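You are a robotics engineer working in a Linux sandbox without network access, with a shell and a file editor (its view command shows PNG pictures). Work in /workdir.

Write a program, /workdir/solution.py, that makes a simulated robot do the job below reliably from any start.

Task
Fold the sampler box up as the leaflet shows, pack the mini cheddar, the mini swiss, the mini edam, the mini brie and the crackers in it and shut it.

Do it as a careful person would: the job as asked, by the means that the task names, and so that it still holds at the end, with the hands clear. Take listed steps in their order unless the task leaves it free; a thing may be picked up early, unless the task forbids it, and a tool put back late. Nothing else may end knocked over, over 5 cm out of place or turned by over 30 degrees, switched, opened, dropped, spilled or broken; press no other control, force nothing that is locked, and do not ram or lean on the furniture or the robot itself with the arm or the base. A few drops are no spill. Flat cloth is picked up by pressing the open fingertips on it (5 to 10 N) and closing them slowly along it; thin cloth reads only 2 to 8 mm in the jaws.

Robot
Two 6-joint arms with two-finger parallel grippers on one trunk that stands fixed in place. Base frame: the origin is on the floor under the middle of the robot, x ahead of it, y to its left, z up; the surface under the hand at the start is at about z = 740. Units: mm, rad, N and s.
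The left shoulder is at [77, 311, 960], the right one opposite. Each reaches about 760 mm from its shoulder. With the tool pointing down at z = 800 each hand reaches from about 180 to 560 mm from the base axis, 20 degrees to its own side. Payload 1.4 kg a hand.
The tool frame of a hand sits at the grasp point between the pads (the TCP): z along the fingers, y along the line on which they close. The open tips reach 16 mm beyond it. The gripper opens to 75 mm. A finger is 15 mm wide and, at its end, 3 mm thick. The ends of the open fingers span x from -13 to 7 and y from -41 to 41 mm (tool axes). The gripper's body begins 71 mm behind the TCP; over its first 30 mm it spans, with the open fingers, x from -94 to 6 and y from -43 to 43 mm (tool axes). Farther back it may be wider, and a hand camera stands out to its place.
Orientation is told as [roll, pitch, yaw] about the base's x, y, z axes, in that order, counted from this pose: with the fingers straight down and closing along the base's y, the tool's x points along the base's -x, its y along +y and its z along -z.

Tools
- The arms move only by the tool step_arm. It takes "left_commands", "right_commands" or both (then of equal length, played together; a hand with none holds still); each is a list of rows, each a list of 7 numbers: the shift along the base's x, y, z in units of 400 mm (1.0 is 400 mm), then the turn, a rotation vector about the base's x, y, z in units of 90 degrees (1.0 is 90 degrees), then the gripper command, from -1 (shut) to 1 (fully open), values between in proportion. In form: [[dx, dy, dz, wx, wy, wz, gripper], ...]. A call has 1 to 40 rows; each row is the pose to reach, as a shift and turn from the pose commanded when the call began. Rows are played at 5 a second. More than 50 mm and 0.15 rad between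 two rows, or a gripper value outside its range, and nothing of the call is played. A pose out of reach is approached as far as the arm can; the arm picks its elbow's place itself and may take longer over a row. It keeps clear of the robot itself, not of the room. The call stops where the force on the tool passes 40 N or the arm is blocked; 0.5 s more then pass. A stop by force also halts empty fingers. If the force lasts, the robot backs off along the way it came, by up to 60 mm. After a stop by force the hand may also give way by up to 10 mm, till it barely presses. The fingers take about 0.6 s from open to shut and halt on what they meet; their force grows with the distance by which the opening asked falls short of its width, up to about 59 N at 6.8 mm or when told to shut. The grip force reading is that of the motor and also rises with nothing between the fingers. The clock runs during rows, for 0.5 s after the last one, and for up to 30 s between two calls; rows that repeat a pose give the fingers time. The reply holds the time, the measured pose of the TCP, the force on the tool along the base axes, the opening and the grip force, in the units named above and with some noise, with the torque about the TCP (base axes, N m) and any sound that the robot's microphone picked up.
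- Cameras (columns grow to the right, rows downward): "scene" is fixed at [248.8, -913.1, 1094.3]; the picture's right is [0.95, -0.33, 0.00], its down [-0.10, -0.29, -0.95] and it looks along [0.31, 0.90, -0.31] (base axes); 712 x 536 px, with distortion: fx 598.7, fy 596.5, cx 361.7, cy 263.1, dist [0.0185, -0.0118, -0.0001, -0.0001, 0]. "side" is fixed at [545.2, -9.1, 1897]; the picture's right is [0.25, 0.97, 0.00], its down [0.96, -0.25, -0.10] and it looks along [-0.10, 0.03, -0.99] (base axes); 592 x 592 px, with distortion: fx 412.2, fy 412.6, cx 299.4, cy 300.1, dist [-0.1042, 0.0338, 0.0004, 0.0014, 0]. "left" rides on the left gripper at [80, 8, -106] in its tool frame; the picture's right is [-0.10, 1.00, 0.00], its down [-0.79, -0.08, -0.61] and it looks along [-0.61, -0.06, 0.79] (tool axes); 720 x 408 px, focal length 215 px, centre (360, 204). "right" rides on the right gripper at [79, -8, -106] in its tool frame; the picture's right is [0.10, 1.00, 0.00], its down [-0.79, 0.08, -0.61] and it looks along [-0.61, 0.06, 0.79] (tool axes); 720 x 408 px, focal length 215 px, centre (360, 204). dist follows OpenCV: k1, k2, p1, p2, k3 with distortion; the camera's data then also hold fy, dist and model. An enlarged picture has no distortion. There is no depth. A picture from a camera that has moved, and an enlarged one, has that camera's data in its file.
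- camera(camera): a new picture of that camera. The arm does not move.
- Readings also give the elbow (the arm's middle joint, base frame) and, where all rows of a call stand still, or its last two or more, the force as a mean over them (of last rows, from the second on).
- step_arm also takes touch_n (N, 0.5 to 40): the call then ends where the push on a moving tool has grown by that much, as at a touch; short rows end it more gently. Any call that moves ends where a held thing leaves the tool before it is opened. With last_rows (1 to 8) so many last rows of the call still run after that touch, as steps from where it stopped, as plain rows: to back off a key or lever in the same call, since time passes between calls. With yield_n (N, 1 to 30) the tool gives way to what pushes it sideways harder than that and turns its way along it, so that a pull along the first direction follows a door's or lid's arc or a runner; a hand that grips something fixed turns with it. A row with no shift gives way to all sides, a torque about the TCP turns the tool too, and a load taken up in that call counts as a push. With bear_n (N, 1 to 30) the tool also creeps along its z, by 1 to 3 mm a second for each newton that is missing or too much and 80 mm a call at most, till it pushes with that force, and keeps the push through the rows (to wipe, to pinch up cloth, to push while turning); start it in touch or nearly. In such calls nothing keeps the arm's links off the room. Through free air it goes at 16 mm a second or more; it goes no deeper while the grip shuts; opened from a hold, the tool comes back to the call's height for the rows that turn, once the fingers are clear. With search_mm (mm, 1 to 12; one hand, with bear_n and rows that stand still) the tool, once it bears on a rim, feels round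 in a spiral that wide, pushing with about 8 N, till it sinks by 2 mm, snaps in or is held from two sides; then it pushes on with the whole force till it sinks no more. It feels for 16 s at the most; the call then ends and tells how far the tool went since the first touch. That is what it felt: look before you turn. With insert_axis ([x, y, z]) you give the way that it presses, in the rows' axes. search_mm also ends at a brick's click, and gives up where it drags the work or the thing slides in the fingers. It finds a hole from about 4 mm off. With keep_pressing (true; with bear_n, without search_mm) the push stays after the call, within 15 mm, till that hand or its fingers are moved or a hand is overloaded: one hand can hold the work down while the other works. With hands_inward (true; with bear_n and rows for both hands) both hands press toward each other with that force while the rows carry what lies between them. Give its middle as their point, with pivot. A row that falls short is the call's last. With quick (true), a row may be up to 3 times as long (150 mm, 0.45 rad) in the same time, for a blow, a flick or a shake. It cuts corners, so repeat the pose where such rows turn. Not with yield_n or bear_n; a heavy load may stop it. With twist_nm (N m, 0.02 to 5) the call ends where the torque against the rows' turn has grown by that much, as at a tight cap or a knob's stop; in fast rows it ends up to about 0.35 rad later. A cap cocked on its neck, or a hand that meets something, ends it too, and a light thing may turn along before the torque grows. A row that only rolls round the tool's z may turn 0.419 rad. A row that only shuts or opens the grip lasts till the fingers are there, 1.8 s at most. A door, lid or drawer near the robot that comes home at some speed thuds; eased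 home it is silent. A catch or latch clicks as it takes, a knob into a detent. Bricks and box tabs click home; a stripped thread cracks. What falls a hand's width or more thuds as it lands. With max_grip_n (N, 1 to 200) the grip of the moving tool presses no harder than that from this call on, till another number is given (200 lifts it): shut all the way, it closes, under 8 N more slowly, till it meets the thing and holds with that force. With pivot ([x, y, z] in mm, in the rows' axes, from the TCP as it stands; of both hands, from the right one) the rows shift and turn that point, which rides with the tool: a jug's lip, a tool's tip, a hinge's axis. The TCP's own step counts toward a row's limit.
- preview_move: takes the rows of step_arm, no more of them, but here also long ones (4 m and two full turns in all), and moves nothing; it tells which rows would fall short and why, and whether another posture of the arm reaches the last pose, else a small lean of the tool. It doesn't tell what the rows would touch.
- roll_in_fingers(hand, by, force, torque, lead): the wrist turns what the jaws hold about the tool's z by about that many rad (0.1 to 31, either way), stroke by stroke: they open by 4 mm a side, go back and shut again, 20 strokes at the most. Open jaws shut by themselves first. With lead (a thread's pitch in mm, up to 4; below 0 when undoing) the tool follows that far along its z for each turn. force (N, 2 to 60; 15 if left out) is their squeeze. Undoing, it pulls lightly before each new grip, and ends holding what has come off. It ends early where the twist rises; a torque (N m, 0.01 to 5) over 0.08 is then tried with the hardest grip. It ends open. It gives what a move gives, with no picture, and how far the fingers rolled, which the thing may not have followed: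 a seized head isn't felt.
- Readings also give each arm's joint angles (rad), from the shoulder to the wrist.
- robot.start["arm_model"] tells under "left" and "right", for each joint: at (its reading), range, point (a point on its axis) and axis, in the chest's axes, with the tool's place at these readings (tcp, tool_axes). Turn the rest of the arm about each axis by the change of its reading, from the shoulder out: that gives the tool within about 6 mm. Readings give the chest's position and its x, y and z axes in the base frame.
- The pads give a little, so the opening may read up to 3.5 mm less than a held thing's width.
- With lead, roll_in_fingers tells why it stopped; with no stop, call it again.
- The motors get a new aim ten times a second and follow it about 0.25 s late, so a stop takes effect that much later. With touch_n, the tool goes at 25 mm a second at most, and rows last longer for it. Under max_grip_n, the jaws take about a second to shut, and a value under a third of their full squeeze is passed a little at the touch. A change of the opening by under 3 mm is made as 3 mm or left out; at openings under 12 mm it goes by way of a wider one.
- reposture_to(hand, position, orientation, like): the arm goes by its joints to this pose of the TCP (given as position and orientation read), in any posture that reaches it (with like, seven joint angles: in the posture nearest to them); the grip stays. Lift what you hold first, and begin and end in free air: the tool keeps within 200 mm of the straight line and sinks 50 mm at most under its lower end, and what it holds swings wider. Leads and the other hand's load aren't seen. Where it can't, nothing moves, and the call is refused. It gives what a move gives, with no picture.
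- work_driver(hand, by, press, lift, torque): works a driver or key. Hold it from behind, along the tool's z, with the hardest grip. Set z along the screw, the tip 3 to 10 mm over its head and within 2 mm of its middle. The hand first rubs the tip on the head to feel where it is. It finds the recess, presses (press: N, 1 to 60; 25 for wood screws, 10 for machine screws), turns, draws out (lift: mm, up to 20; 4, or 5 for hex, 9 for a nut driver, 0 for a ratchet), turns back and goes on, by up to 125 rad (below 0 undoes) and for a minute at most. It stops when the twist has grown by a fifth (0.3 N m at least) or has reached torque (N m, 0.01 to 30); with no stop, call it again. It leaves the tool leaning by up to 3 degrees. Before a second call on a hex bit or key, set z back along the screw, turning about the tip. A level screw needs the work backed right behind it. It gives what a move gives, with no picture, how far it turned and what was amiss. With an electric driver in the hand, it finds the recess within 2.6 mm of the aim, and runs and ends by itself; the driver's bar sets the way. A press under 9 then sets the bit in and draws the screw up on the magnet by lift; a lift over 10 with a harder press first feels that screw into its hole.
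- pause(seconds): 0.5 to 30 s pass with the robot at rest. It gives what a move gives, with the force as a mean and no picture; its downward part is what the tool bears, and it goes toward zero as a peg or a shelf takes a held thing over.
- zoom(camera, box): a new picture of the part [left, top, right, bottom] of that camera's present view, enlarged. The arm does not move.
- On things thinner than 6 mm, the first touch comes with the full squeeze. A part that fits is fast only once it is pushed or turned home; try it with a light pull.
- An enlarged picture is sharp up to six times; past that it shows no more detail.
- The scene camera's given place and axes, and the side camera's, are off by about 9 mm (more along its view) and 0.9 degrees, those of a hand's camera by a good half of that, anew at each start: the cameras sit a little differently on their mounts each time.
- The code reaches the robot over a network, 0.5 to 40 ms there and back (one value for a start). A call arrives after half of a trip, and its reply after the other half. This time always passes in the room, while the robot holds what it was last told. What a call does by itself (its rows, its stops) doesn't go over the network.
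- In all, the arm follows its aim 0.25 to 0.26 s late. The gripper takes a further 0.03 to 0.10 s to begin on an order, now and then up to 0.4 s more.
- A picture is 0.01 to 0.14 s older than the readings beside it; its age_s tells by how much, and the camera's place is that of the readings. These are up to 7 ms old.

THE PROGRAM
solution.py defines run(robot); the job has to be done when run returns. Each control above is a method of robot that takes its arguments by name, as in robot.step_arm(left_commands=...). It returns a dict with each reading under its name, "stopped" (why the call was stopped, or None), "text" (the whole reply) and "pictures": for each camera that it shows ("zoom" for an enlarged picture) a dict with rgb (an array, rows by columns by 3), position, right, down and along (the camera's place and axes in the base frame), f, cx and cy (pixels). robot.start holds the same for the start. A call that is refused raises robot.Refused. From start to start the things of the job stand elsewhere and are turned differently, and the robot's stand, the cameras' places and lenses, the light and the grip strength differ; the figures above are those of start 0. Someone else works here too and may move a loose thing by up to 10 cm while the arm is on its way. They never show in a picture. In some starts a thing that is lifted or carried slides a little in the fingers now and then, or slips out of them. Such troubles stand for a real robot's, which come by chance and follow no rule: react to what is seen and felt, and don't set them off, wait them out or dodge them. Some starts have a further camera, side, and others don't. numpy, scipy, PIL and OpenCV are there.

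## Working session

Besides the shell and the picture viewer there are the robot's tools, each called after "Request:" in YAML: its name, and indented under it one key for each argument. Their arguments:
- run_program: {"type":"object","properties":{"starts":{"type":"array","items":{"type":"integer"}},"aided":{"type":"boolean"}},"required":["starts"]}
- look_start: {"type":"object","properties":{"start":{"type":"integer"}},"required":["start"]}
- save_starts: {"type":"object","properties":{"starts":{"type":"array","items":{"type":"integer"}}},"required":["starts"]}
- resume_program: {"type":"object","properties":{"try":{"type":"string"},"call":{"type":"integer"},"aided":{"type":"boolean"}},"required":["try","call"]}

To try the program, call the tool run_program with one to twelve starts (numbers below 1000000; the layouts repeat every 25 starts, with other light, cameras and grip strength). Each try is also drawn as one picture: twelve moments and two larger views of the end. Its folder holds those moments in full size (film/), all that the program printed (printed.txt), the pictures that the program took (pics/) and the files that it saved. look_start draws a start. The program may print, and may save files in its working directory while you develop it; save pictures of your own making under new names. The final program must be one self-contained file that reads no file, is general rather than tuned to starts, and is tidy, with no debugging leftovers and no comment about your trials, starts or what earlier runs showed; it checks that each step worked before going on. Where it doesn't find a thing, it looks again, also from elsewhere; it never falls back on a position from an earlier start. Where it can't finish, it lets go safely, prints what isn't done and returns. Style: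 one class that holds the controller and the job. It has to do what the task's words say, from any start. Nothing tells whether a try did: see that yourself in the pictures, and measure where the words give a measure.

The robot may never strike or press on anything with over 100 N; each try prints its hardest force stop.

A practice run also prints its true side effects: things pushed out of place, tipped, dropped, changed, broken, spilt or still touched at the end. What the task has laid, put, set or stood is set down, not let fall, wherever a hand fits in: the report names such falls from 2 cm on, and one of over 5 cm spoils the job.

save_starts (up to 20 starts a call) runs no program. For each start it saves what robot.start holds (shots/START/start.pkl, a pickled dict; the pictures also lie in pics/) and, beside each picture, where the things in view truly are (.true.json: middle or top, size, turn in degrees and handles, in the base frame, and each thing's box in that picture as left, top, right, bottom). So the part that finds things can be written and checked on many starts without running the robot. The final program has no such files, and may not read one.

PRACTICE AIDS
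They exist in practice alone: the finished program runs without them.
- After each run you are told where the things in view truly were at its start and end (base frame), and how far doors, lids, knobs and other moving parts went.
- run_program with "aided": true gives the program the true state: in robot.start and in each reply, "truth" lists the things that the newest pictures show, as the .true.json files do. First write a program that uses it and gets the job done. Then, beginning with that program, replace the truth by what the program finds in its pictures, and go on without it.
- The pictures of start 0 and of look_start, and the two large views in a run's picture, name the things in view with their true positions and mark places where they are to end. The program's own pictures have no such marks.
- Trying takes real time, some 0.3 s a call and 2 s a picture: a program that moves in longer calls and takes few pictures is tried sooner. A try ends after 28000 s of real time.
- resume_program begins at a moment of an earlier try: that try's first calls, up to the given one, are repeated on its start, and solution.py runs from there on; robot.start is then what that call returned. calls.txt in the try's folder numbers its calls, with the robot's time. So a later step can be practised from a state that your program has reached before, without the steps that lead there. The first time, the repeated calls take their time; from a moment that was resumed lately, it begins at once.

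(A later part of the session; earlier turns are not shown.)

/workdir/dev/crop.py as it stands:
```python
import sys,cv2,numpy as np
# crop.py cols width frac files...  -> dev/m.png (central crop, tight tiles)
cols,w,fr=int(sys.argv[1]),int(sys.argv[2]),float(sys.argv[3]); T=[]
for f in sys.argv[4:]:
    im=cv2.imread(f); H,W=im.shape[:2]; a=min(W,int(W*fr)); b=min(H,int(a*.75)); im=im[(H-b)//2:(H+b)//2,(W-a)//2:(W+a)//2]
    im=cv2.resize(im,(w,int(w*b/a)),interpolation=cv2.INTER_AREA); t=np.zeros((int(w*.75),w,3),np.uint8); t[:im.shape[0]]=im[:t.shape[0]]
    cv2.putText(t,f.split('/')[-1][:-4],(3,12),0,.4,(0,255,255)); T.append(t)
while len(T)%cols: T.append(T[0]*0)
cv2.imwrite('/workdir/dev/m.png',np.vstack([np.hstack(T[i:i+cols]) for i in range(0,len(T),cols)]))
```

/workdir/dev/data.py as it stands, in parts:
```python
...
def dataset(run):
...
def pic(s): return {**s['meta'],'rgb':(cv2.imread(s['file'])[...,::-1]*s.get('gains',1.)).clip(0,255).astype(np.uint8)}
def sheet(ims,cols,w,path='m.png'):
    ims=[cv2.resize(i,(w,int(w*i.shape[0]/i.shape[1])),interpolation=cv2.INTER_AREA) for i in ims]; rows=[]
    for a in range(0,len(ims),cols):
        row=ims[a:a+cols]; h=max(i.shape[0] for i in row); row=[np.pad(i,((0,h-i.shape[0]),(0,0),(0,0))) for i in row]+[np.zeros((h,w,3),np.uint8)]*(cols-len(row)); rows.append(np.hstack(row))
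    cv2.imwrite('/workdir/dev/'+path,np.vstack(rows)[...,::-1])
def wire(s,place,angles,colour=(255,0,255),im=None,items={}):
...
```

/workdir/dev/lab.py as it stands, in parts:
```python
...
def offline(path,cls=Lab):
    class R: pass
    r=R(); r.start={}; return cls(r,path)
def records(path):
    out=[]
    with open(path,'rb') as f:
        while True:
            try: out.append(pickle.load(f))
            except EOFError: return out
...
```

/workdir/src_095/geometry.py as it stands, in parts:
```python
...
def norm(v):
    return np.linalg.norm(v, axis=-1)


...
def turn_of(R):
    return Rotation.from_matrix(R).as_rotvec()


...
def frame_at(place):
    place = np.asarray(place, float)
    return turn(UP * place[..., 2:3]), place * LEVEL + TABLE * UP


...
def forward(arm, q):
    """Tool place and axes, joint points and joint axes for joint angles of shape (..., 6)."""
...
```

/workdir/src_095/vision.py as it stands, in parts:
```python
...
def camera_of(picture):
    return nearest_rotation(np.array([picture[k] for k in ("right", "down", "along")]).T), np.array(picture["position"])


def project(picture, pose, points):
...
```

View /workdir/dev/m.png

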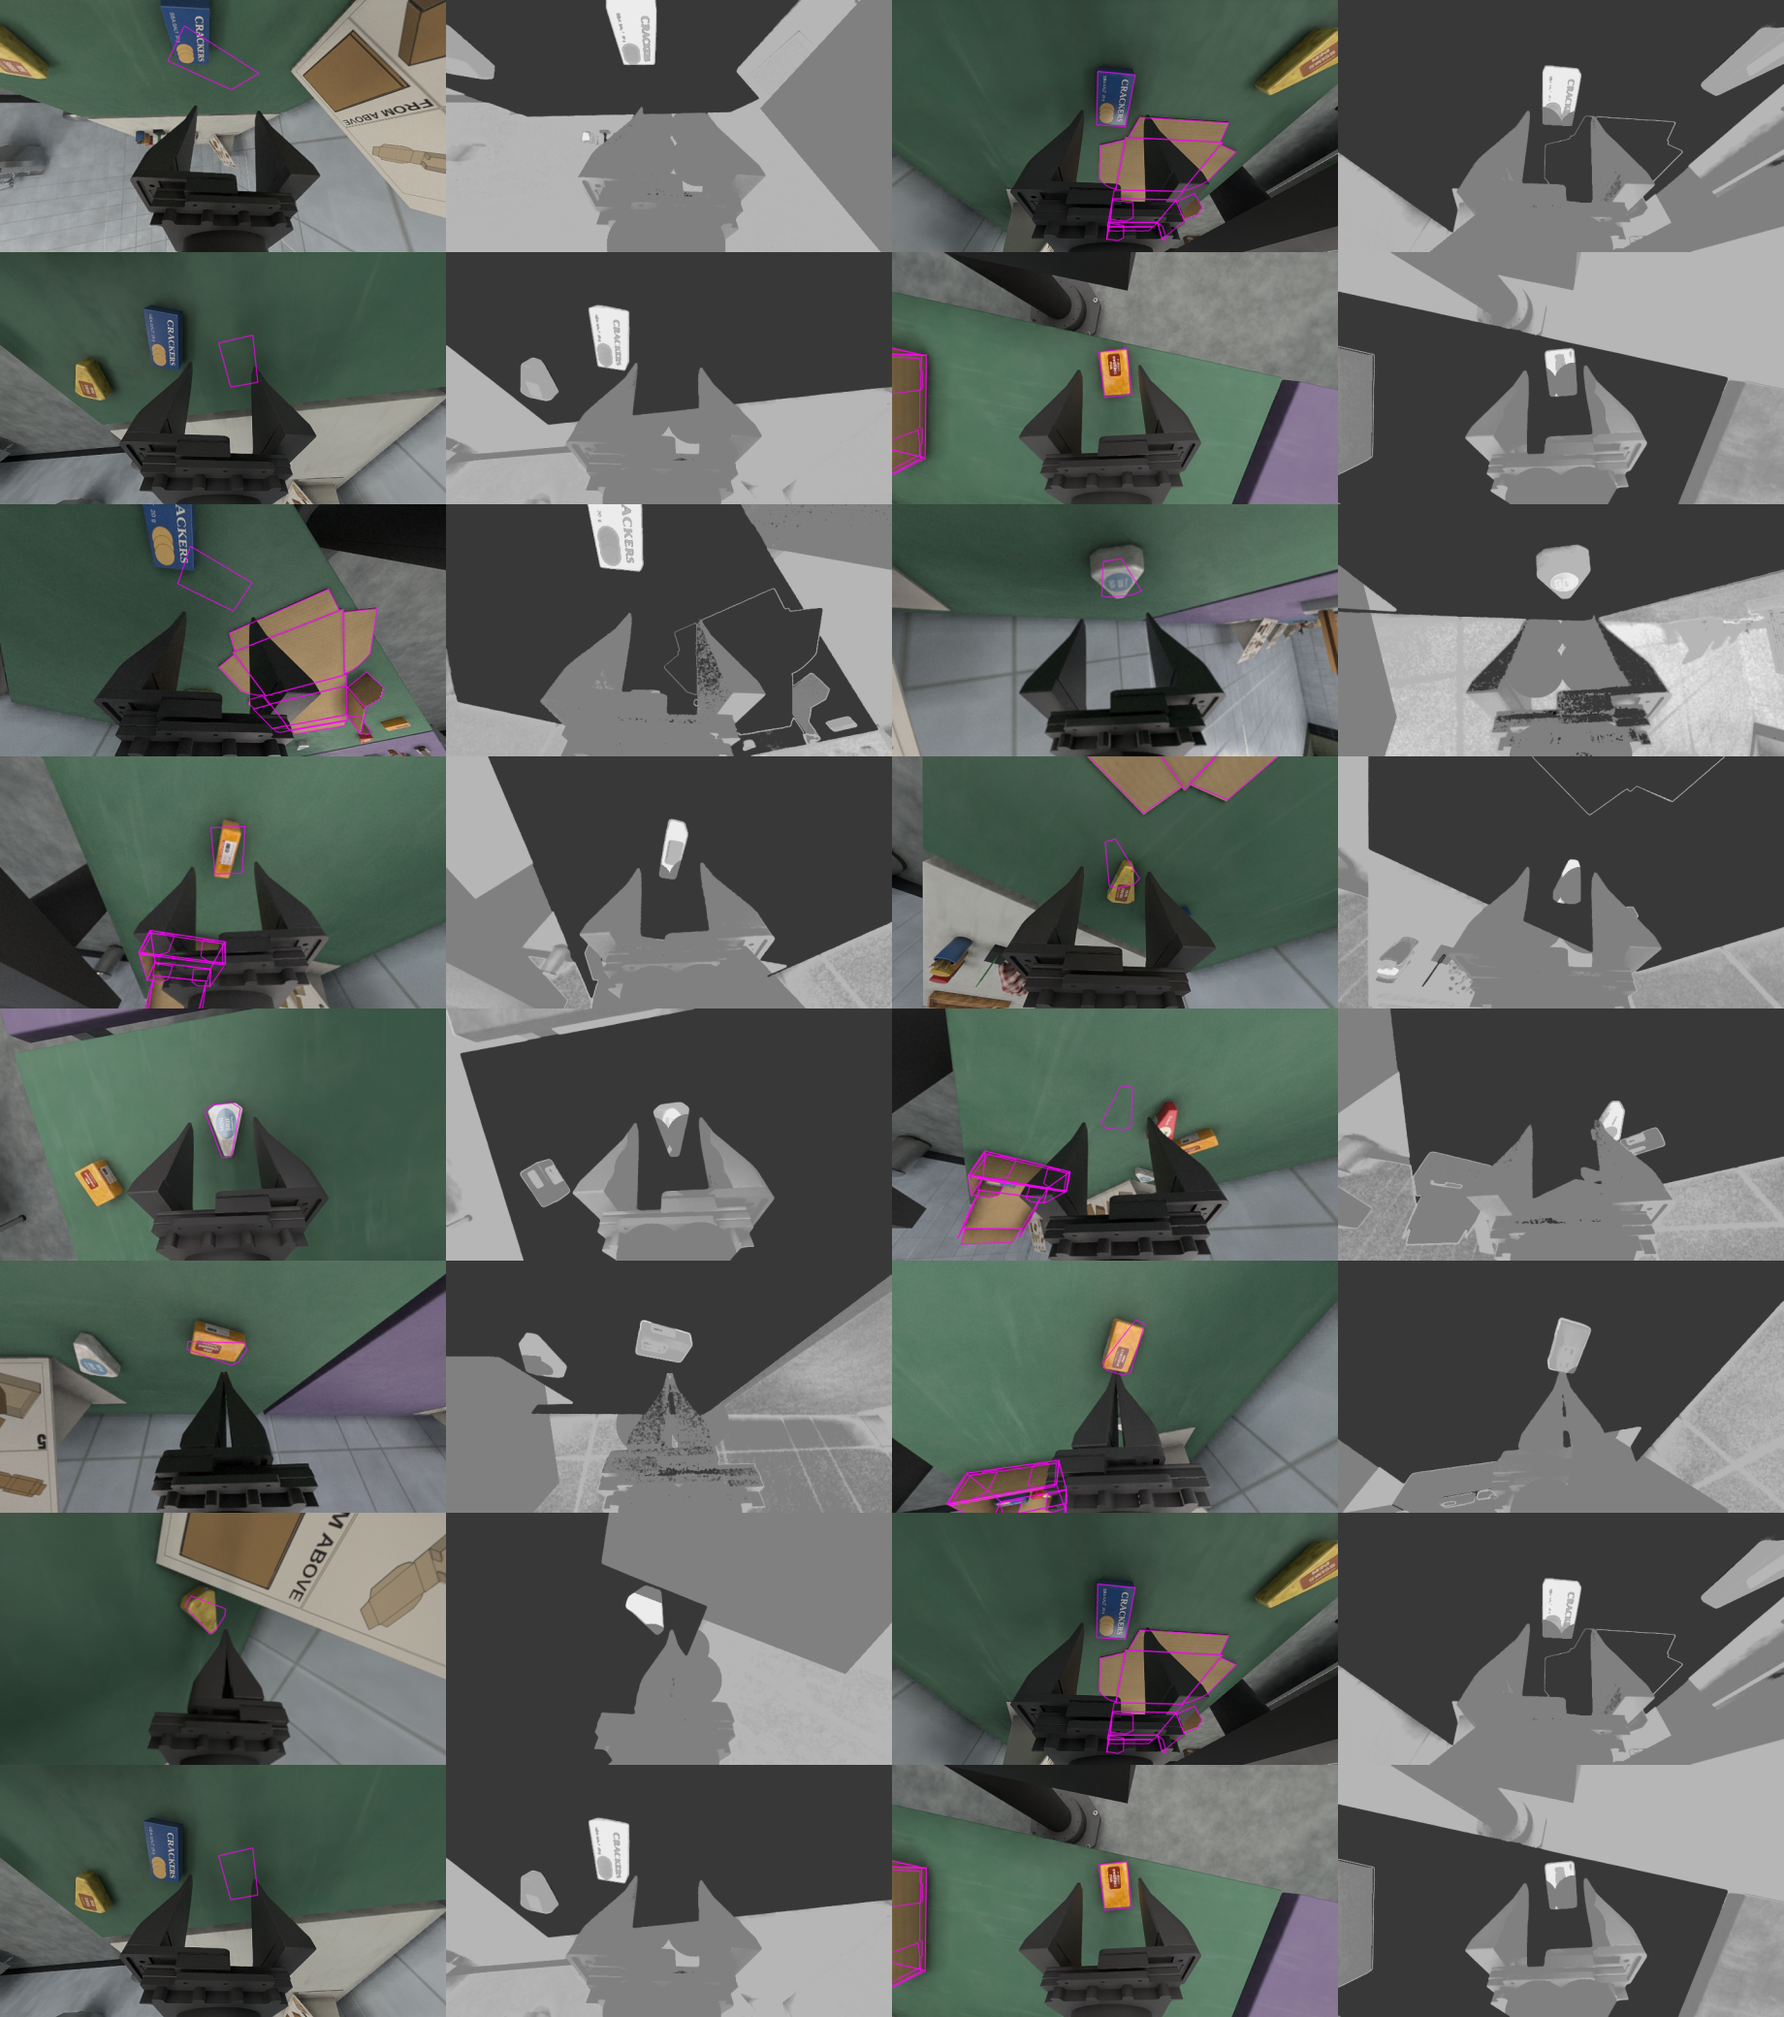

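```bash
cd /workdir/dev; cat > t_h.py <<'E'
from data import *
M=records('/workdir/runs/095_start0/moves.pkl')
c=offline('/workdir/runs/095_start0/state1854.pkl')
print(np.degrees(c.arms['right'].range))
for m in M:
    if 1850<m['n']<1875:
        x=m['right']; print(m['n'],'cmd',np.degrees(x['cmd']),'q',np.degrees(x['q']),'F',x['F'],'T',x['T'],x['pose'][0])
R=dataset('095_start0'); r=next(r for r in R if r['kind']=='confirm' and r['shots'][0]['n']==1863); s=r['shots'][0]
print(np.degrees(r['q'])); print(s['pose'][1],s['meta']['position']); print(np.degrees(turn_of(s['pose'][0]@camera_of(s['meta'])[0].T)))
E
python t_h.py; grep -n "^186[0-9]" ../runs/095_start0/calls.txt | cut -c1-300
```

```text
[[-148.  173.]
 [ -88.  118.]
 [   2.  175.]
 [ -88.   88.]
 [   2.  178.]
 [-118.  118.]]
1852 cmd [-36.4 -16.8 111.7  74.9  62.5 -47.2] q [-36.3 -16.6 111.4  74.   61.4 -46.7] F [-0.1  0.2  0.7] T [ 0.  -0.1  0. ] [ 271.9 -393.  1023.5]
1854 cmd [-36.4 -16.8 111.7  74.9  62.5 -47.2] q [-36.3 -16.6 111.4  74.   61.4 -46.7] F [ 1.7  0.6 -0.2] T [ 0. -0. -0.] [ 271.8 -393.2 1023.3]
1862 cmd [-36.4 -16.8 111.7  74.9  62.5 -47.2] q [ -2.6  74.2  28.4  74.6 128.6  75.9] F [ 2.3 -0.7 -0.2] T [0.1 0.1 0.1] [ 622.6 -376.4  796.7]
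1865 cmd [ -2.1  74.3  29.8  73.1 129.8  77.2] q [ -2.6  76.9  25.3  75.6 128.6  75.9] F [ 3.1 -1.3 -0.1] T [0.  0.1 0. ] [ 598.7 -391.8  798.9]
1867 cmd [ -2.4  75.4  28.   74.  129.3  76.4] q [ -0.3  69.7  24.   84.9 128.7  78.3] F [ 2.8 -0.1  0. ] T [ 0.1 -0.   0. ] [ 584.9 -365.9  872.7]
1869 cmd [ -0.2  67.2  25.3  85.5 129.3  79. ] q [-36.  -16.  114.3  72.   61.3 -46.7] F [-0.6  1.2 -1.2] T [-0.   0.1  0. ] [ 254.6 -378.3  991.4]
[ -2.5  74.7  28.1  69.6 127.   75.1]
[ 565.5 -268.4  846.6] [ 560.1 -267.5  841.1]
[ 1.4 -5.5  1.2]
1860:1860 1504.6 s camera
1861:1861 1505.2 s preview_move
1862:1862 1510.1 s step_arm
1863:1863 1510.2 s camera
1864:1864 1510.3 s preview_move
1865:1865 1511.2 s step_arm
1866:1866 1511.3 s preview_move
1867:1867 1513.2 s step_arm
1868:1868 1513.3 s preview_move
1869:1869 1518.1 s step_arm
```

```bash
cd /workdir/dev; cat > t_h.py <<'E'
from data import *
R=dataset('095_start0'); C=[r for r in R if r['kind']=='confirm' and r['item']=='crackers'][:9]; ims=[]
for r in C:
    s=r['shots'][0]; print(s['n'],s['meta'].get('age_s'),s['pose'][1],os.path.basename(s['file']),np.degrees(r['q']))
    ims.append(wire(s,r['place'],r['angles'],items=r['items']))
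sheet(ims,3,500)
E
python t_h.py
```

```text
1863 0.045 [ 565.5 -268.4  846.6] 1909_right.png [ -2.5  74.7  28.1  69.6 127.   75.1]
1882 0.032 [ 561.  -266.   835.9] 1928_right.png [ -2.3  76.1  27.7  70.8 126.9  75.7]
1899 0.024 [ 558.6 -267.5  841.8] 1945_right.png [ -2.5  74.7  29.3  70.6 126.8  75.4]
1916 0.029 [ 558.1 -264.4  834.5] 1962_right.png [ -2.1  75.9  28.6  70.8 126.8  75.6]
1933 0.02 [ 613.6 -403.2  955. ] 1979_right.png [  3.2  72.7  36.9  67.4 119.4 -97.1]
1950 0.041 [ 614.5 -403.2  955.2] 1996_right.png [  3.2  72.7  36.9  66.7 119.5 -97.2]
1967 0.041 [ 557.  -263.1  836.4] 2013_right.png [ -1.9  75.1  29.8  70.4 127.   75.5]
1986 0.047 [ 556.3 -265.2  836. ] 2032_right.png [ -2.2  76.   28.2  71.9 126.9  76. ]
2003 0.028 [ 560.3 -266.1  840.9] 2049_right.png [ -2.3  74.9  29.1  70.3 127.1  75.6]
```

View /workdir/dev/m.png

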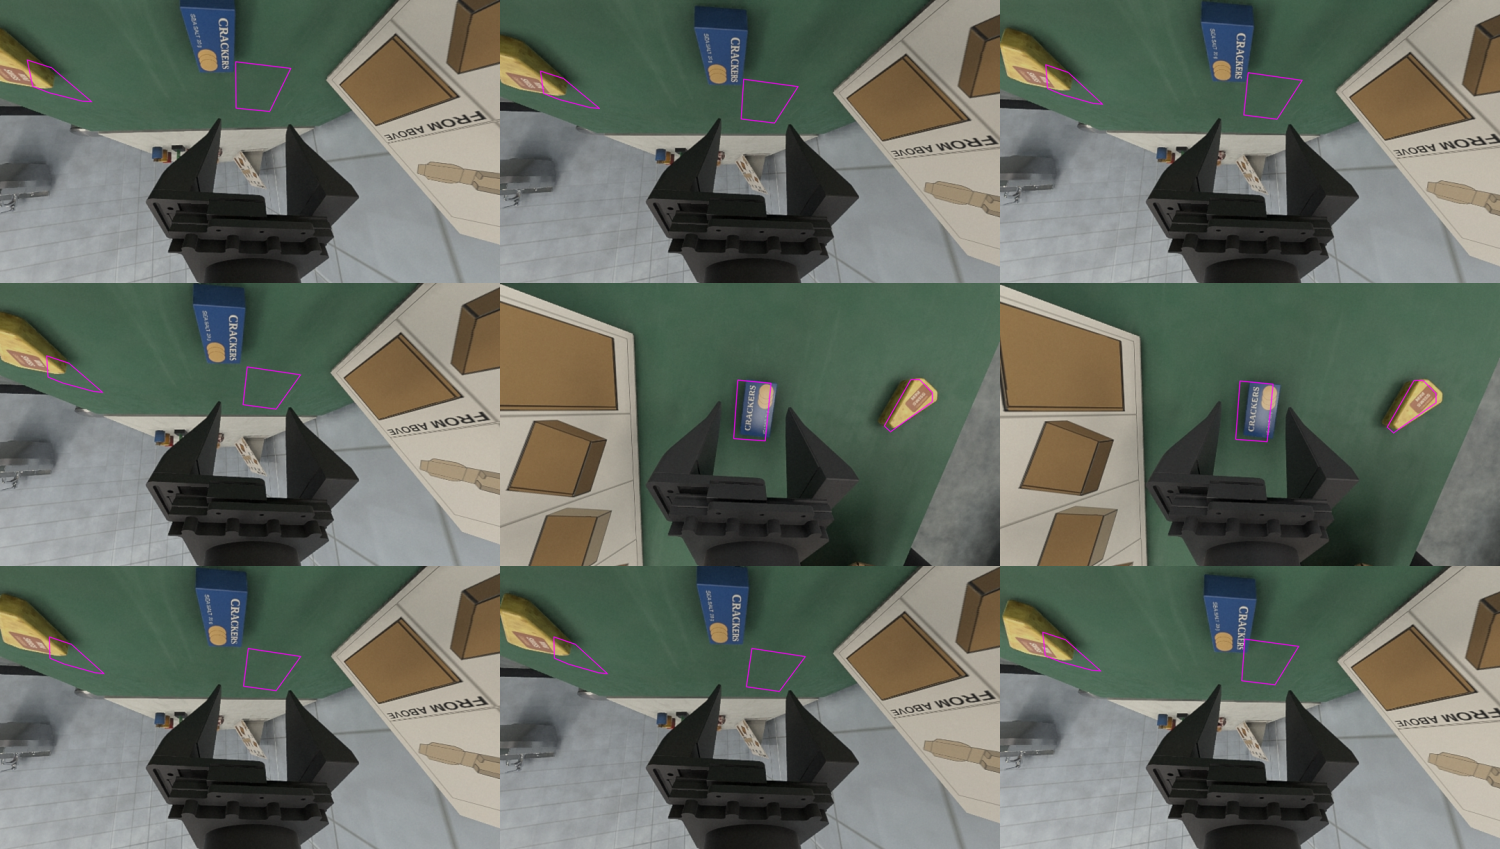

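```bash
cd /workdir/runs/095_start0; ls film; cat pics/1909_right.true.json | head -60; cat pics/1909_right.json
```

```text
00_0s.png
01_2079s.png
02_2473s.png
03_2681s.png
04_2892s.png
05_2992s.png
06_3091s.png
07_3193s.png
08_3294s.png
09_3346s.png
10_3399s.png
11_3444s.png
{"position": [560.1, -267.5, 841.1], "right": [0.9622, 0.2185, -0.1622], "down": [0.2085, -0.2087, 0.9555], "along": [0.1749, -0.9532, -0.2464], "f": 215.4, "cx": 360.0, "cy": 204.0, "age_s": 0.045}cat: pics/1909_right.true.json: No such file or directory
```

```bash
cd /workdir/dev; python crop.py 3 600 1 ../runs/095_start0/film/0[1-9]*.png; cat > t_h.py <<'E'
from data import *
R=dataset('095_start0'); C=[r for r in R if r['kind']=='confirm' and r['item']=='crackers'][:9]; ims=[]
for r in C[:2]:
    s=r['shots'][0]; print(r['items'], r['raw']); print(s['pose'])
E
python t_h.py | cut -c1-1500
```

```text
{'crackers': array([ 599. , -396. ,    1.7]), 'edam': array([731. , 130. ,  -2.8]), 'swiss': array([ 396.1, -450.4,   -2. ]), 'brie': array([537.3, 454.5,  -1.3]), 'cheddar': array([408.7, 419.3, -26.4])} {'sampler box': {'name': 'sampler box', 'centre': [383.0, 16.0, 741.0], 'size': [193.0, 203.0, 3.0], 'yaw': -180.0, 'tilt': 0, 'foot_top_z': [740.0, 743.0]}, 'mini cheddar': {'name': 'mini cheddar', 'centre': [395.0, 412.0, 751.0], 'size': [66.0, 40.0, 22.0], 'yaw': 106.0, 'tilt': 0, 'foot_top_z': [740.0, 762.0]}, 'inside': {'name': 'sampler box inside', 'top': [383.0, 14.0, 743.0], 'size': [166.0, 166.0], 'yaw': -180.0}, 'mini swiss': {'name': 'mini swiss', 'centre': [375.0, -457.0, 751.0], 'size': [75.0, 48.0, 22.0], 'yaw': -116.0, 'tilt': 0, 'foot_top_z': [740.0, 762.0]}, 'mini edam': {'name': 'mini edam', 'centre': [714.0, 122.0, 751.0], 'size': [75.0, 48.0, 22.0], 'yaw': -161.0, 'tilt': 0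, 'foot_top_z': [740.0, 762.0]}, 'mini brie': {'name': 'mini brie', 'centre': [524.0, 445.0, 751.0], 'size': [75.0, 50.0, 22.0], 'yaw': -73.0, 'tilt': 0, 'foot_top_z': [740.0, 762.0]}, 'crackers': {'name': 'crackers', 'centre': [579.0, -403.0, 751.0], 'size': [75.0, 42.0, 22.0], 'yaw': -84.0, 'tilt': 0, 'foot_top_z': [740.0, 762.0]}, 'left lid wing': {'name': 'sampler box left lid wing', 'centre': [475.0, -210.0, 835.0], 'handles': [[475.0, -213.0, 855.0]], 'moves': 'turns', 'axis': [0.0, -0.88, 0.48], 'pivot': [476.0, -216.0, 815.0], 'now': 92.1, 'shut_open': [90.0, 0.0]}, 'lid flap': 
(array([[ 1. ,  0.1,  0.2],
       [ 0.2, -0.2, -0.9],
       [-0.1,  1. , -0.3]]), array([ 565.5, -268.4,  846.6]))
{'crackers': array([ 599. , -396. ,    1.7]), 'edam': array([731. , 130. ,  -2.8]), 'swiss': array([ 396.1, -450.4,   -2. ]), 'brie': array([537.3, 454.5,  -1.3]), 'cheddar': array([409.7, 419.3, -26.4])} {'sampler box': {'name': 'sampler box', 'centre': [383.0, 16.0, 741.0], 'size': [193.0, 203.0, 3.0], 'yaw': -180.0, 'tilt': 0, 'foot_top_z': [740.0, 743.0]}, 'mini cheddar': {'name': 'mini cheddar', 'centre': [395.0, 412.0, 751.0], 'size': [66.0, 40.0, 22.0], 'yaw': 106.0, 'tilt': 0, 'foot_top_z': [740.0, 762.0]}, 'inside': {'name': 'sampler box inside', 'top': [383.0, 14.0, 743.0], 'size': [166.0, 166.0], 'yaw': -180.0}, 'mini swiss': {'name': 'mini swiss', 'centre': [375.0, -457.0, 751.0], 'size': [75.0, 48.0, 22.0], 'yaw': -116.0, 'tilt': 0, 'foot_top_z': [740.0, 762.0]}, 'mini edam': {'name': 'mini edam', 'centre': [714.0, 122.0, 751.0], 'size': [75.0, 48.0, 22.0], 'yaw': -161.0, 'tilt': 0, 'foot_top_z': [740.0, 762.0]}, 'mini brie': {'name': 'mini brie', 'centre': [524.0, 445.0, 751.0], 'size': [75.0, 50.0, 22.0], 'yaw': -73.0, 'tilt': 0, 'foot_top_z': [740.0, 762.0]},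 'crackers': {'name': 'crackers', 'centre': [579.0, -403.0, 751.0], 'size': [75.0, 42.0, 22.0], 'yaw': -84.0, 'tilt': 0, 'foot_top_z': [740.0, 762.0]}, 'left lid wing': {'name': 'sampler box left lid wing', 'centre': [475.0, -210.0, 835.0], 'handles': [[475.0, -213.0, 855.0]], 'moves': 'turns', 'axis': [0.0, -0.88, 0.48], 'pivot': [476.0, -216.0, 815.0], 'now': 92.1, 'shut_open': [90.0, 0.0]}, 'lid flap': 
(array([[ 1. ,  0.2,  0.2],
       [ 0.2, -0.2, -0.9],
       [-0.1,  1. , -0.3]]), array([ 561. , -266. ,  835.9]))
```

View /workdir/dev/m.png

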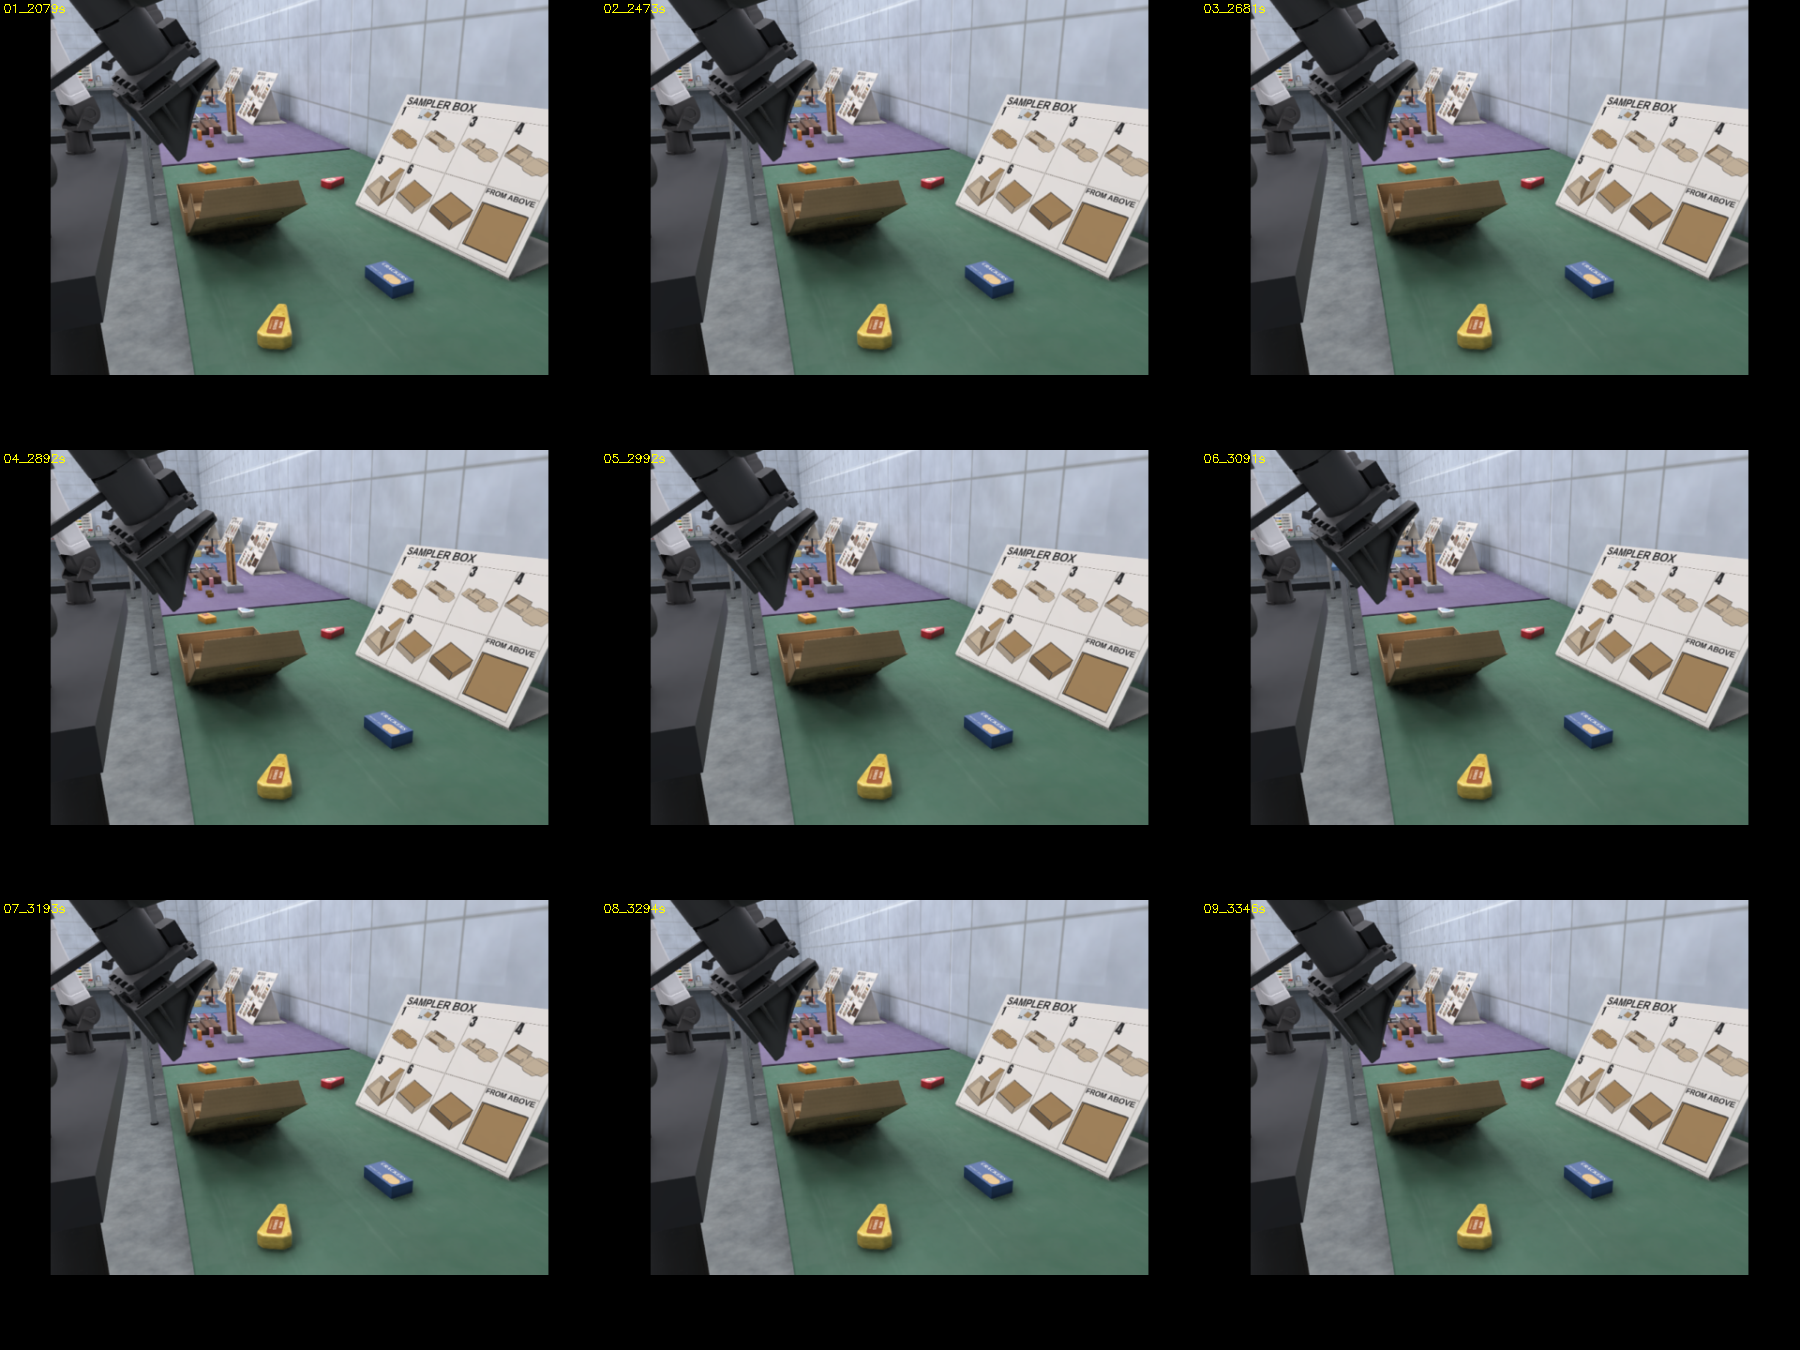

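```bash
cd /workdir/dev; cat > t_h.py <<'E'
from data import *
R=dataset('095_start0'); C=[r for r in R if r['kind']=='confirm' and r['item']=='crackers']; r=C[1]; s=r['shots'][0]
im=wire(s,r['place'],r['angles'],items=r['items']); p=pic(s)
def line(P,c):
    P=np.concatenate([np.linspace(a,b,30) for a,b in zip(P,P[1:])]); P=P[(P-s['pose'][1])@s['pose'][0][:,2]>20]
    cv2.polylines(im,[project(p,s['pose'],P).astype(np.int32)],False,c,1,cv2.LINE_AA)
lo,hi=r['table']; print(lo,hi)
line(np.array([[lo[0],hi[1],TABLE],[lo[0],lo[1],TABLE],[hi[0],lo[1],TABLE],[hi[0],hi[1],TABLE]]),(255,255,0))
A,m,h=r['furniture'][0]; line(m+np.array([[-1,-1,1],[-1,1,1],[1,1,1],[1,-1,1],[-1,-1,1]])*(h-4)@A.T,(255,0,0))
cv2.imwrite('m.png',cv2.resize(im,None,fx=2,fy=2)[...,::-1])
E
python t_h.py | cut -c1-1500
```

```text
[ 274. -732.] [996. 544.]
```

View /workdir/dev/m.png

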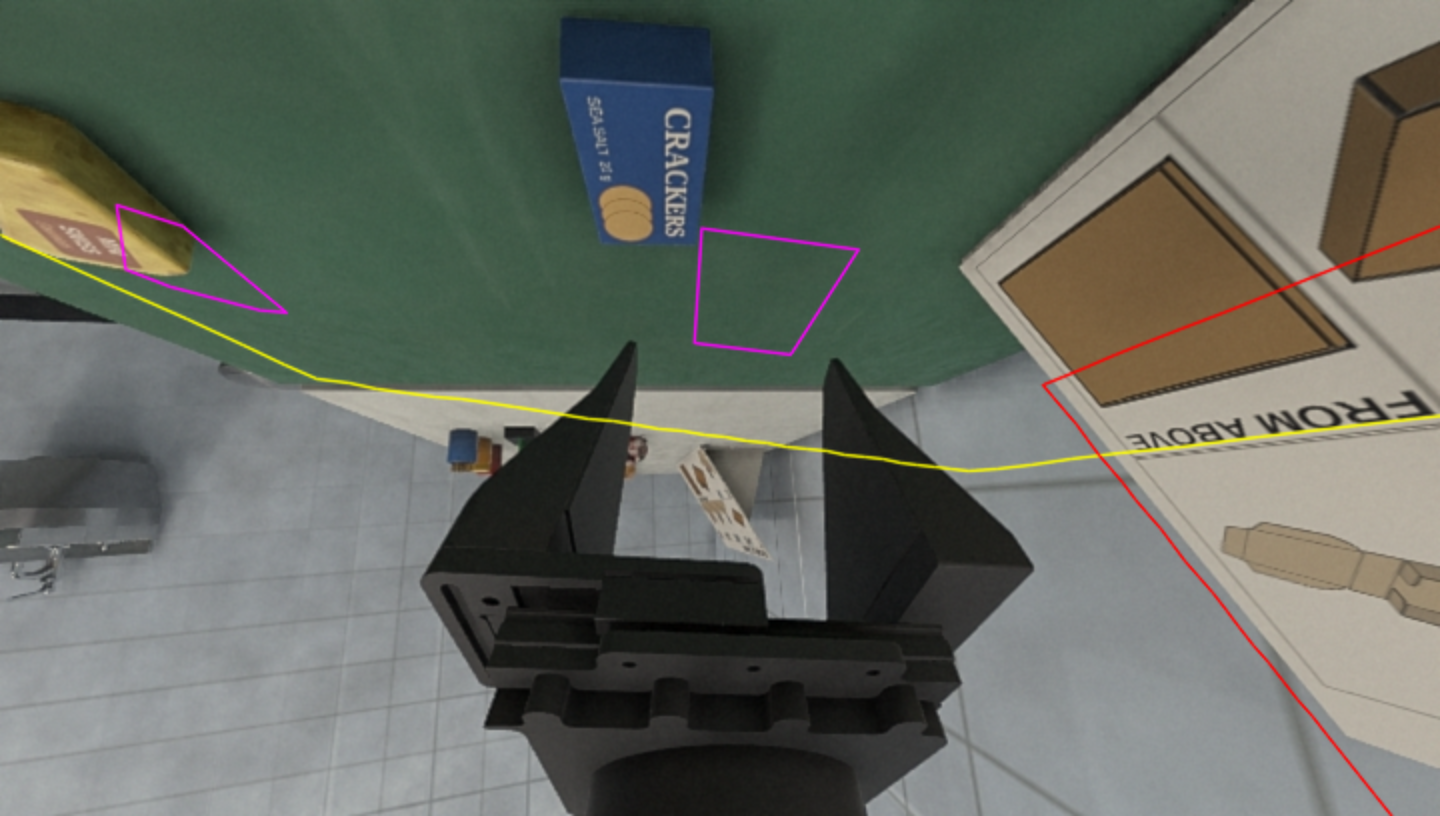

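```bash
cd /workdir/dev; cat > t_h.py <<'E'
from data import *
R=dataset('095_start0'); C=[r for r in R if r['kind']=='confirm' and r['item']=='crackers']; r=C[1]; s=r['shots'][0]; p=pic(s)
c=offline('/workdir/runs/095_start0/state1869.pkl'); arm=c.arms['right']; arm.stand=c.stands['right']; print('offset',np.degrees(arm.offset),np.degrees(c.arms['left'].offset),arm.stand[1])
A,o=frame_at(r['truth'][2]['crackers']); P=[o+A@[x,y,z] for x,y,z in ((-37.5,-21,22),(-37.5,21,22),(37.5,21,22),(37.5,-21,22),(-37.5,-21,0),(-37.5,21,0))]
print(np.array(P)); U=[(561,80),(712,88),(699,243),(601,241),(562,18),(709,29)]
A,o=frame_at(r['truth'][2]['swiss']); P.append(o+A@[-37,0,22]); U.append((187,272))
A,m,h=r['furniture'][0]; P.append(m+np.array([-1,-1,1])*(h-4)@A.T); U.append((961,266))
P=np.array(P); U=np.array(U)/2
def pose(q):
    t,T=forward(arm,q)[:2]; M=c.mounts['right']; return T@M[0],t+T@M[1]
def f(d,w): 
    ps=pose(r['q']+d); e=project(p,ps,np.array([[450,-732,TABLE],[800,-732,TABLE]]))[:,1]-194
    return np.r_[(project(p,ps,P)-U).ravel()*np.r_[np.ones(12),.5,.5,.3,.3],e,d*w]
x=least_squares(f,np.zeros(6),args=(5,)); print(np.degrees(x.x),x.fun)
for j in range(6):
    x=least_squares(lambda v:f(np.eye(6)[j]*v,0),[0.]); print(j,np.degrees(x.x),norm(x.fun))
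E
python t_h.py | cut -c1-1500
```

```text
offset [ 0.3 -0.2 -0.6 -5.2 -1.3 -0.7] [-0.2  0.3 -0.4 -2.2  0.2 -2.3] [ 4.3 -4.  -1. ]
[[ 576.2 -360.7  762. ]
 [ 617.9 -355.6  762. ]
 [ 626.9 -430.1  762. ]
 [ 585.2 -435.1  762. ]
 [ 576.2 -360.7  740. ]
 [ 617.9 -355.6  740. ]]
[  0.6   0.  -12.7   6.1  -0.7   8.9] [  2.9   4.9  -3.3  -4.6   5.   -3.6   9.5   1.5   1.5   8.6  -5.4  -1.8  -9.8 -11.7   1.7  -6.1   5.4  -5.1   0.1   0.   -1.1   0.5  -0.1   0.8]
0 [-0.4] 247.27942960910244
1 [-6.2] 112.50532632915787
2 [-8.5] 57.412104143335064
3 [-9.] 140.0350774379708
4 [3.6] 240.4617032403008
5 [20.9] 184.294466451767
```

```bash
cd /workdir/dev; cat > t_h.py <<'E'
from data import *
out=[]
for d in sorted(glob.glob('/workdir/runs/09[35]_start*')):
    seen=set()
    for r in records(d+'/obs.pkl'):
        if r['kind']=='confirm' and np.degrees(r['q'][2])<42:
            k=(r['item'],r['h'],tuple((np.degrees(r['q'])/10).round()))
            if k in seen: continue
            seen.add(k); out.append((np.degrees(r['q'][2]),d[-11:],r['shots'][0]['n'],r['item'],r['h'][0],np.degrees(r['q']).round(),r['d'].round()))
for o in sorted(out,key=lambda o:o[0]): print(*o[1:])
c=offline('/workdir/runs/095_start0/state1869.pkl'); a=c.arms['right']; print(a.points,np.degrees(a.at))
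E
python t_h.py | cut -c1-200; grep -h "blocked" ../runs/09[35]_*/log.txt | grep -o "SETBACK [0-9]* row.*blocked [a-z_/]*" | awk '{print $NF}' | sort | uniq -c
```

```text
/095_start0 1882 crackers r [ -2.  76.  28.  71. 127.  76.] [0. 0. 0.]
/095_start0 1863 crackers r [ -2.  75.  28.  70. 127.  75.] [ 0. -0.  0.]
093_start11 343 None r [ 24.  69.  33.  71.  60. -64.] [ 1. -1. -0.]
/095_start0 2446 crackers r [  3.  75.  33.  68. 120. -97.] [ 0. -0.  0.]
/095_start0 2463 crackers r [  3.  75.  34.  69. 120. -97.] [ 0. -0.  0.]
/095_start2 2263 brie l [ -8.  70.  34.  77.  90. -51.] [ 2. -1.  0.]
095_start11 269 None r [ 24.  67.  35.  74.  57. -50.] [-1.  0. -0.]
095_start11 1362 None r [39. 68. 35. 78. 90. 80.] [-1. -0. -0.]
/093_start0 419 None l [ 5. 72. 36. 82. 74. 97.] [-0.  1. -1.]
/095_start1 118 None r [ 33.  68.  36.  64.  62. -66.] [-0. -0.  0.]
095_start10 505 None r [11. 71. 36. 77. 75. 84.] [-0. -1.  1.]
093_start22 403 None l [ 19.  68.  36.  77.  90. -70.] [-0. -1.  1.]
/095_start0 1933 crackers r [  3.  73.  37.  67. 119. -97.] [ 0. -0.  0.]
/093_start5 118 None l [25. 68. 37. 76. 90.  6.] [ 0.  1. -1.]
093_start22 1931 brie l [  6.  71.  38.  37.  75. -21.] [-1.  2.  0.]
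/093_start5 1906 crackers r [-23.  71.  38.  43.  51. -50.] [-0.  0. -0.]
/095_start0 558 None r [ 16.  67.  38.  64.  61. -71.] [-2. -2. -0.]
093_start16 2431 swiss r [-17.  67.  38.  78. 105.  94.] [0. 1. 0.]
093_start11 1069 None r [38. 67. 38. 76. 90. 79.] [-0. -1. -0.]
/095_start1 584 None r [ 16.  68.  38.  66.  61. -73.] [-0. -1.  1.]
093_start17 1598 None r [ 64.  69.  39.  75. 104. -87.] [-0. -1. -1.]
093_start16 2233 edam l [ 4. 73. 39. 23. 97.  6.] [0. 1. 0.]
/095_start8 1284 None r [ 7. 67. 39. 81. 89. 99.] [-1. -1. -0.]
095_start12 518 None r [37. 67. 39. 76. 90. 31.] [-1. -0.  0.]
/093_start5 580 None r [36. 66. 39. 76. 90. 30.] [-1. -1.  0.]
093_start16 1741 None l [ 41.  66.  39.  65.  61. -71.] [-0. -0.  0.]
/095_start6 1725 crackers r [-10.  67.  40.  66.  78. -53.] [-1. -1. -0.]
095_start10 732 None r [36. 67. 40. 75. 89. 30.] [-0. -0.  1.]
/095_start1 1322 None r [ 8. 66. 40. 80. 89. 98.] [-0. -1. -0.]
/093_start5 1161 None r [38. 66. 40. 75. 90. 80.] [-1. -0.  0.]
093_start17 725 None l [15. 69. 40. 70. 75. 99.] [0. 0. 0.]
093_start22 641 None r [37. 66. 41. 76. 90. 30.] [-0. -0.  0.]
/093_start5 1391 None l [ 42.  67.  41.  46.  78. -21.] [ 0. -1. -0.]
095_start10 591 None l [ 6. 69. 41. 74. 75. 81.] [-0.  0. -1.]
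/095_start2 116 None r [ 42.  65.  41.  58.  65. -57.] [-0. -1. -0.]
/095_start1 1268 None r [ 5. 66. 41. 77. 90. 94.] [-1.  0. -0.]
/095_start6 2287 None l [47. 62. 41. 78. 89. 87.] [3. 2. 1.]
/093_start2 116 None r [ 42.  66.  41.  58.  65. -56.] [-0. -1. -0.]
/095_start7 418 None l [ 12.  66.  41.  74.  90. 101.] [-1.  1. -2.]
/093_start2 497 None l [ 19.  65.  41.  75.  90. -71.] [0. 0. 1.]
/095_start8 603 None r [ 15.  67.  41.  65.  61. -73.] [-0. -1.  0.]
/093_start3 1421 None r [ 15.  65.  42.  80.  89. 105.] [-1. -1. -0.]
/095_start7 684 None r [36. 65. 42. 75. 90. 30.] [-1. -1.  0.]
/093_start1 691 None l [ 5. 68. 42. 79. 75. 95.] [0. 0. 0.]
/095_start6 176 None r [63. 62. 42. 61. 98. -4.] [ 1. -0. -0.]
[[  59.8 -300.   919.2]
 [  77.3 -290.3  960.1]
 [ 126.  -263.6 1218.2]
 [ 346.3 -142.5 1238.7]
 [ 379.4 -124.3 1163.8]
 [ 343.9 -143.2 1129.4]] [28.8 12.2 86.9 82.2 89.1 28.1]
      2 blocked
      2 pack/carry/arrive/travel/play
```

```bash
cd /workdir/dev; cat > t_h.py <<'E'
from data import *
M=records('/workdir/runs/095_start0/moves.pkl')
c=offline('/workdir/runs/095_start0/state1922.pkl'); N=c.nominal['right']
for m,nx in zip(M,M[1:]):
    if 1930<m['n']<1957 or 2070<m['n']<2084:
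        x=m['right']; cmd=nx['right']['cmd']; print(m['n'],m['t'],'cmd',np.degrees(cmd),'q-cmd',np.degrees(x['q']-cmd),'dp',forward(N,x['q'])[0]-forward(N,cmd)[0],'F',x['F'],'T',x['T'])
E
python t_h.py | cut -c1-220; ls ../runs/095_start0/*.jpg; grep -i -m5 "blocked" ../runs/095_start0/printed.txt
```

```text
1932 1577.5 cmd [  3.2  74.5  36.6  72.7 122.5 -97.2] q-cmd [-0.2 -2.1  0.6 -0.2 -1.5  0.7] dp [ 2.7  1.7 12.8] F [ 0.6 -1.3  0.7] T [ 0.1  0.  -0. ]
1935 1578.6 cmd [  3.3  73.5  36.8  72.9 121.8 -97.1] q-cmd [-0.2 -1.   0.7 -0.3 -0.8  0.6] dp [-0.1 -0.2  3.8] F [ 1.2 -0.1  0.9] T [ 0. -0. -0.]
1937 1580.8 cmd [  5.   69.   25.   87.3 121.  -93.8] q-cmd [-0.1  2.6 -0.8  1.  -0.  -0.5] dp [ -3.8  -1.1 -18.5] F [ 0.3 -0.4 -0.4] T [0.1 0.  0. ]
1939 1585.5 cmd [-35.9 -16.2 114.   72.1  61.  -46.9] q-cmd [0. 0. 0. 0. 0. 0.] dp [0. 0. 0.] F [-1.1  1.7 -1.7] T [ 0. -0.  0.]
1949 1594.0 cmd [  3.2  74.6  36.5  72.3 122.5 -97.2] q-cmd [-0.1 -2.1  0.6 -0.4 -1.4  0.6] dp [ 3.6  1.7 13.1] F [0.8 0.2 1.6] T [ 0. -0. -0.]
1952 1595.1 cmd [  3.2  73.6  36.7  71.9 122.  -97.1] q-cmd [-0.2 -0.4 -0.8  0.7 -0.8  0.5] dp [ 0.9 -0.1  5.6] F [1.9 0.1 0.3] T [ 0.1  0.  -0. ]
1954 1597.3 cmd [  5.   68.9  25.   86.6 121.2 -93.9] q-cmd [-0.2  3.7 -3.2  1.5 -0.1 -0.6] dp [ -0.8  -1.5 -18.5] F [ 1.7 -0.2  0.2] T [ 0.1  0.  -0. ]
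1956 1602.0 cmd [-35.9 -16.2 114.   71.5  61.2 -46.5] q-cmd [0. 0. 0. 0. 0. 0.] dp [0. 0. 0.] F [-1.2  0.9 -2.2] T [ 0. -0.  0.]
2074 1716.0 cmd [ -2.6  73.3  28.   75.1 128.7  76.7] q-cmd [0. 0. 0. 0. 0. 0.] dp [0. 0. 0.] F [ 2.4  0.3 -0.2] T [ 0.  0. -0.]
2080 1717.2 cmd [ -2.9  74.4  27.7  75.1 129.7  77.3] q-cmd [ 0.2 -0.7  0.1 -0.2 -0.9 -0.6] dp [2.6 4.5 4.7] F [1.4 0.2 0.3] T [ 0. -0.  0.]
2082 1719.2 cmd [ -0.1  66.1  25.3  85.7 129.7  79.9] q-cmd [-0.1  0.3  0.8 -1.9 -0.6 -0.4] dp [ 4.2  0.6 -7. ] F [2.4 0.7 1.2] T [ 0.1 -0.   0. ]
../runs/095_start0/sb2074.jpg
../runs/095_start0/sb2164.jpg
Setback: stopped in row 22 (right hand): the arm was blocked; the commanded pose is now the measured one
Setback: stopped in row 23 (right hand): the arm was blocked; the commanded pose is now the measured one
```

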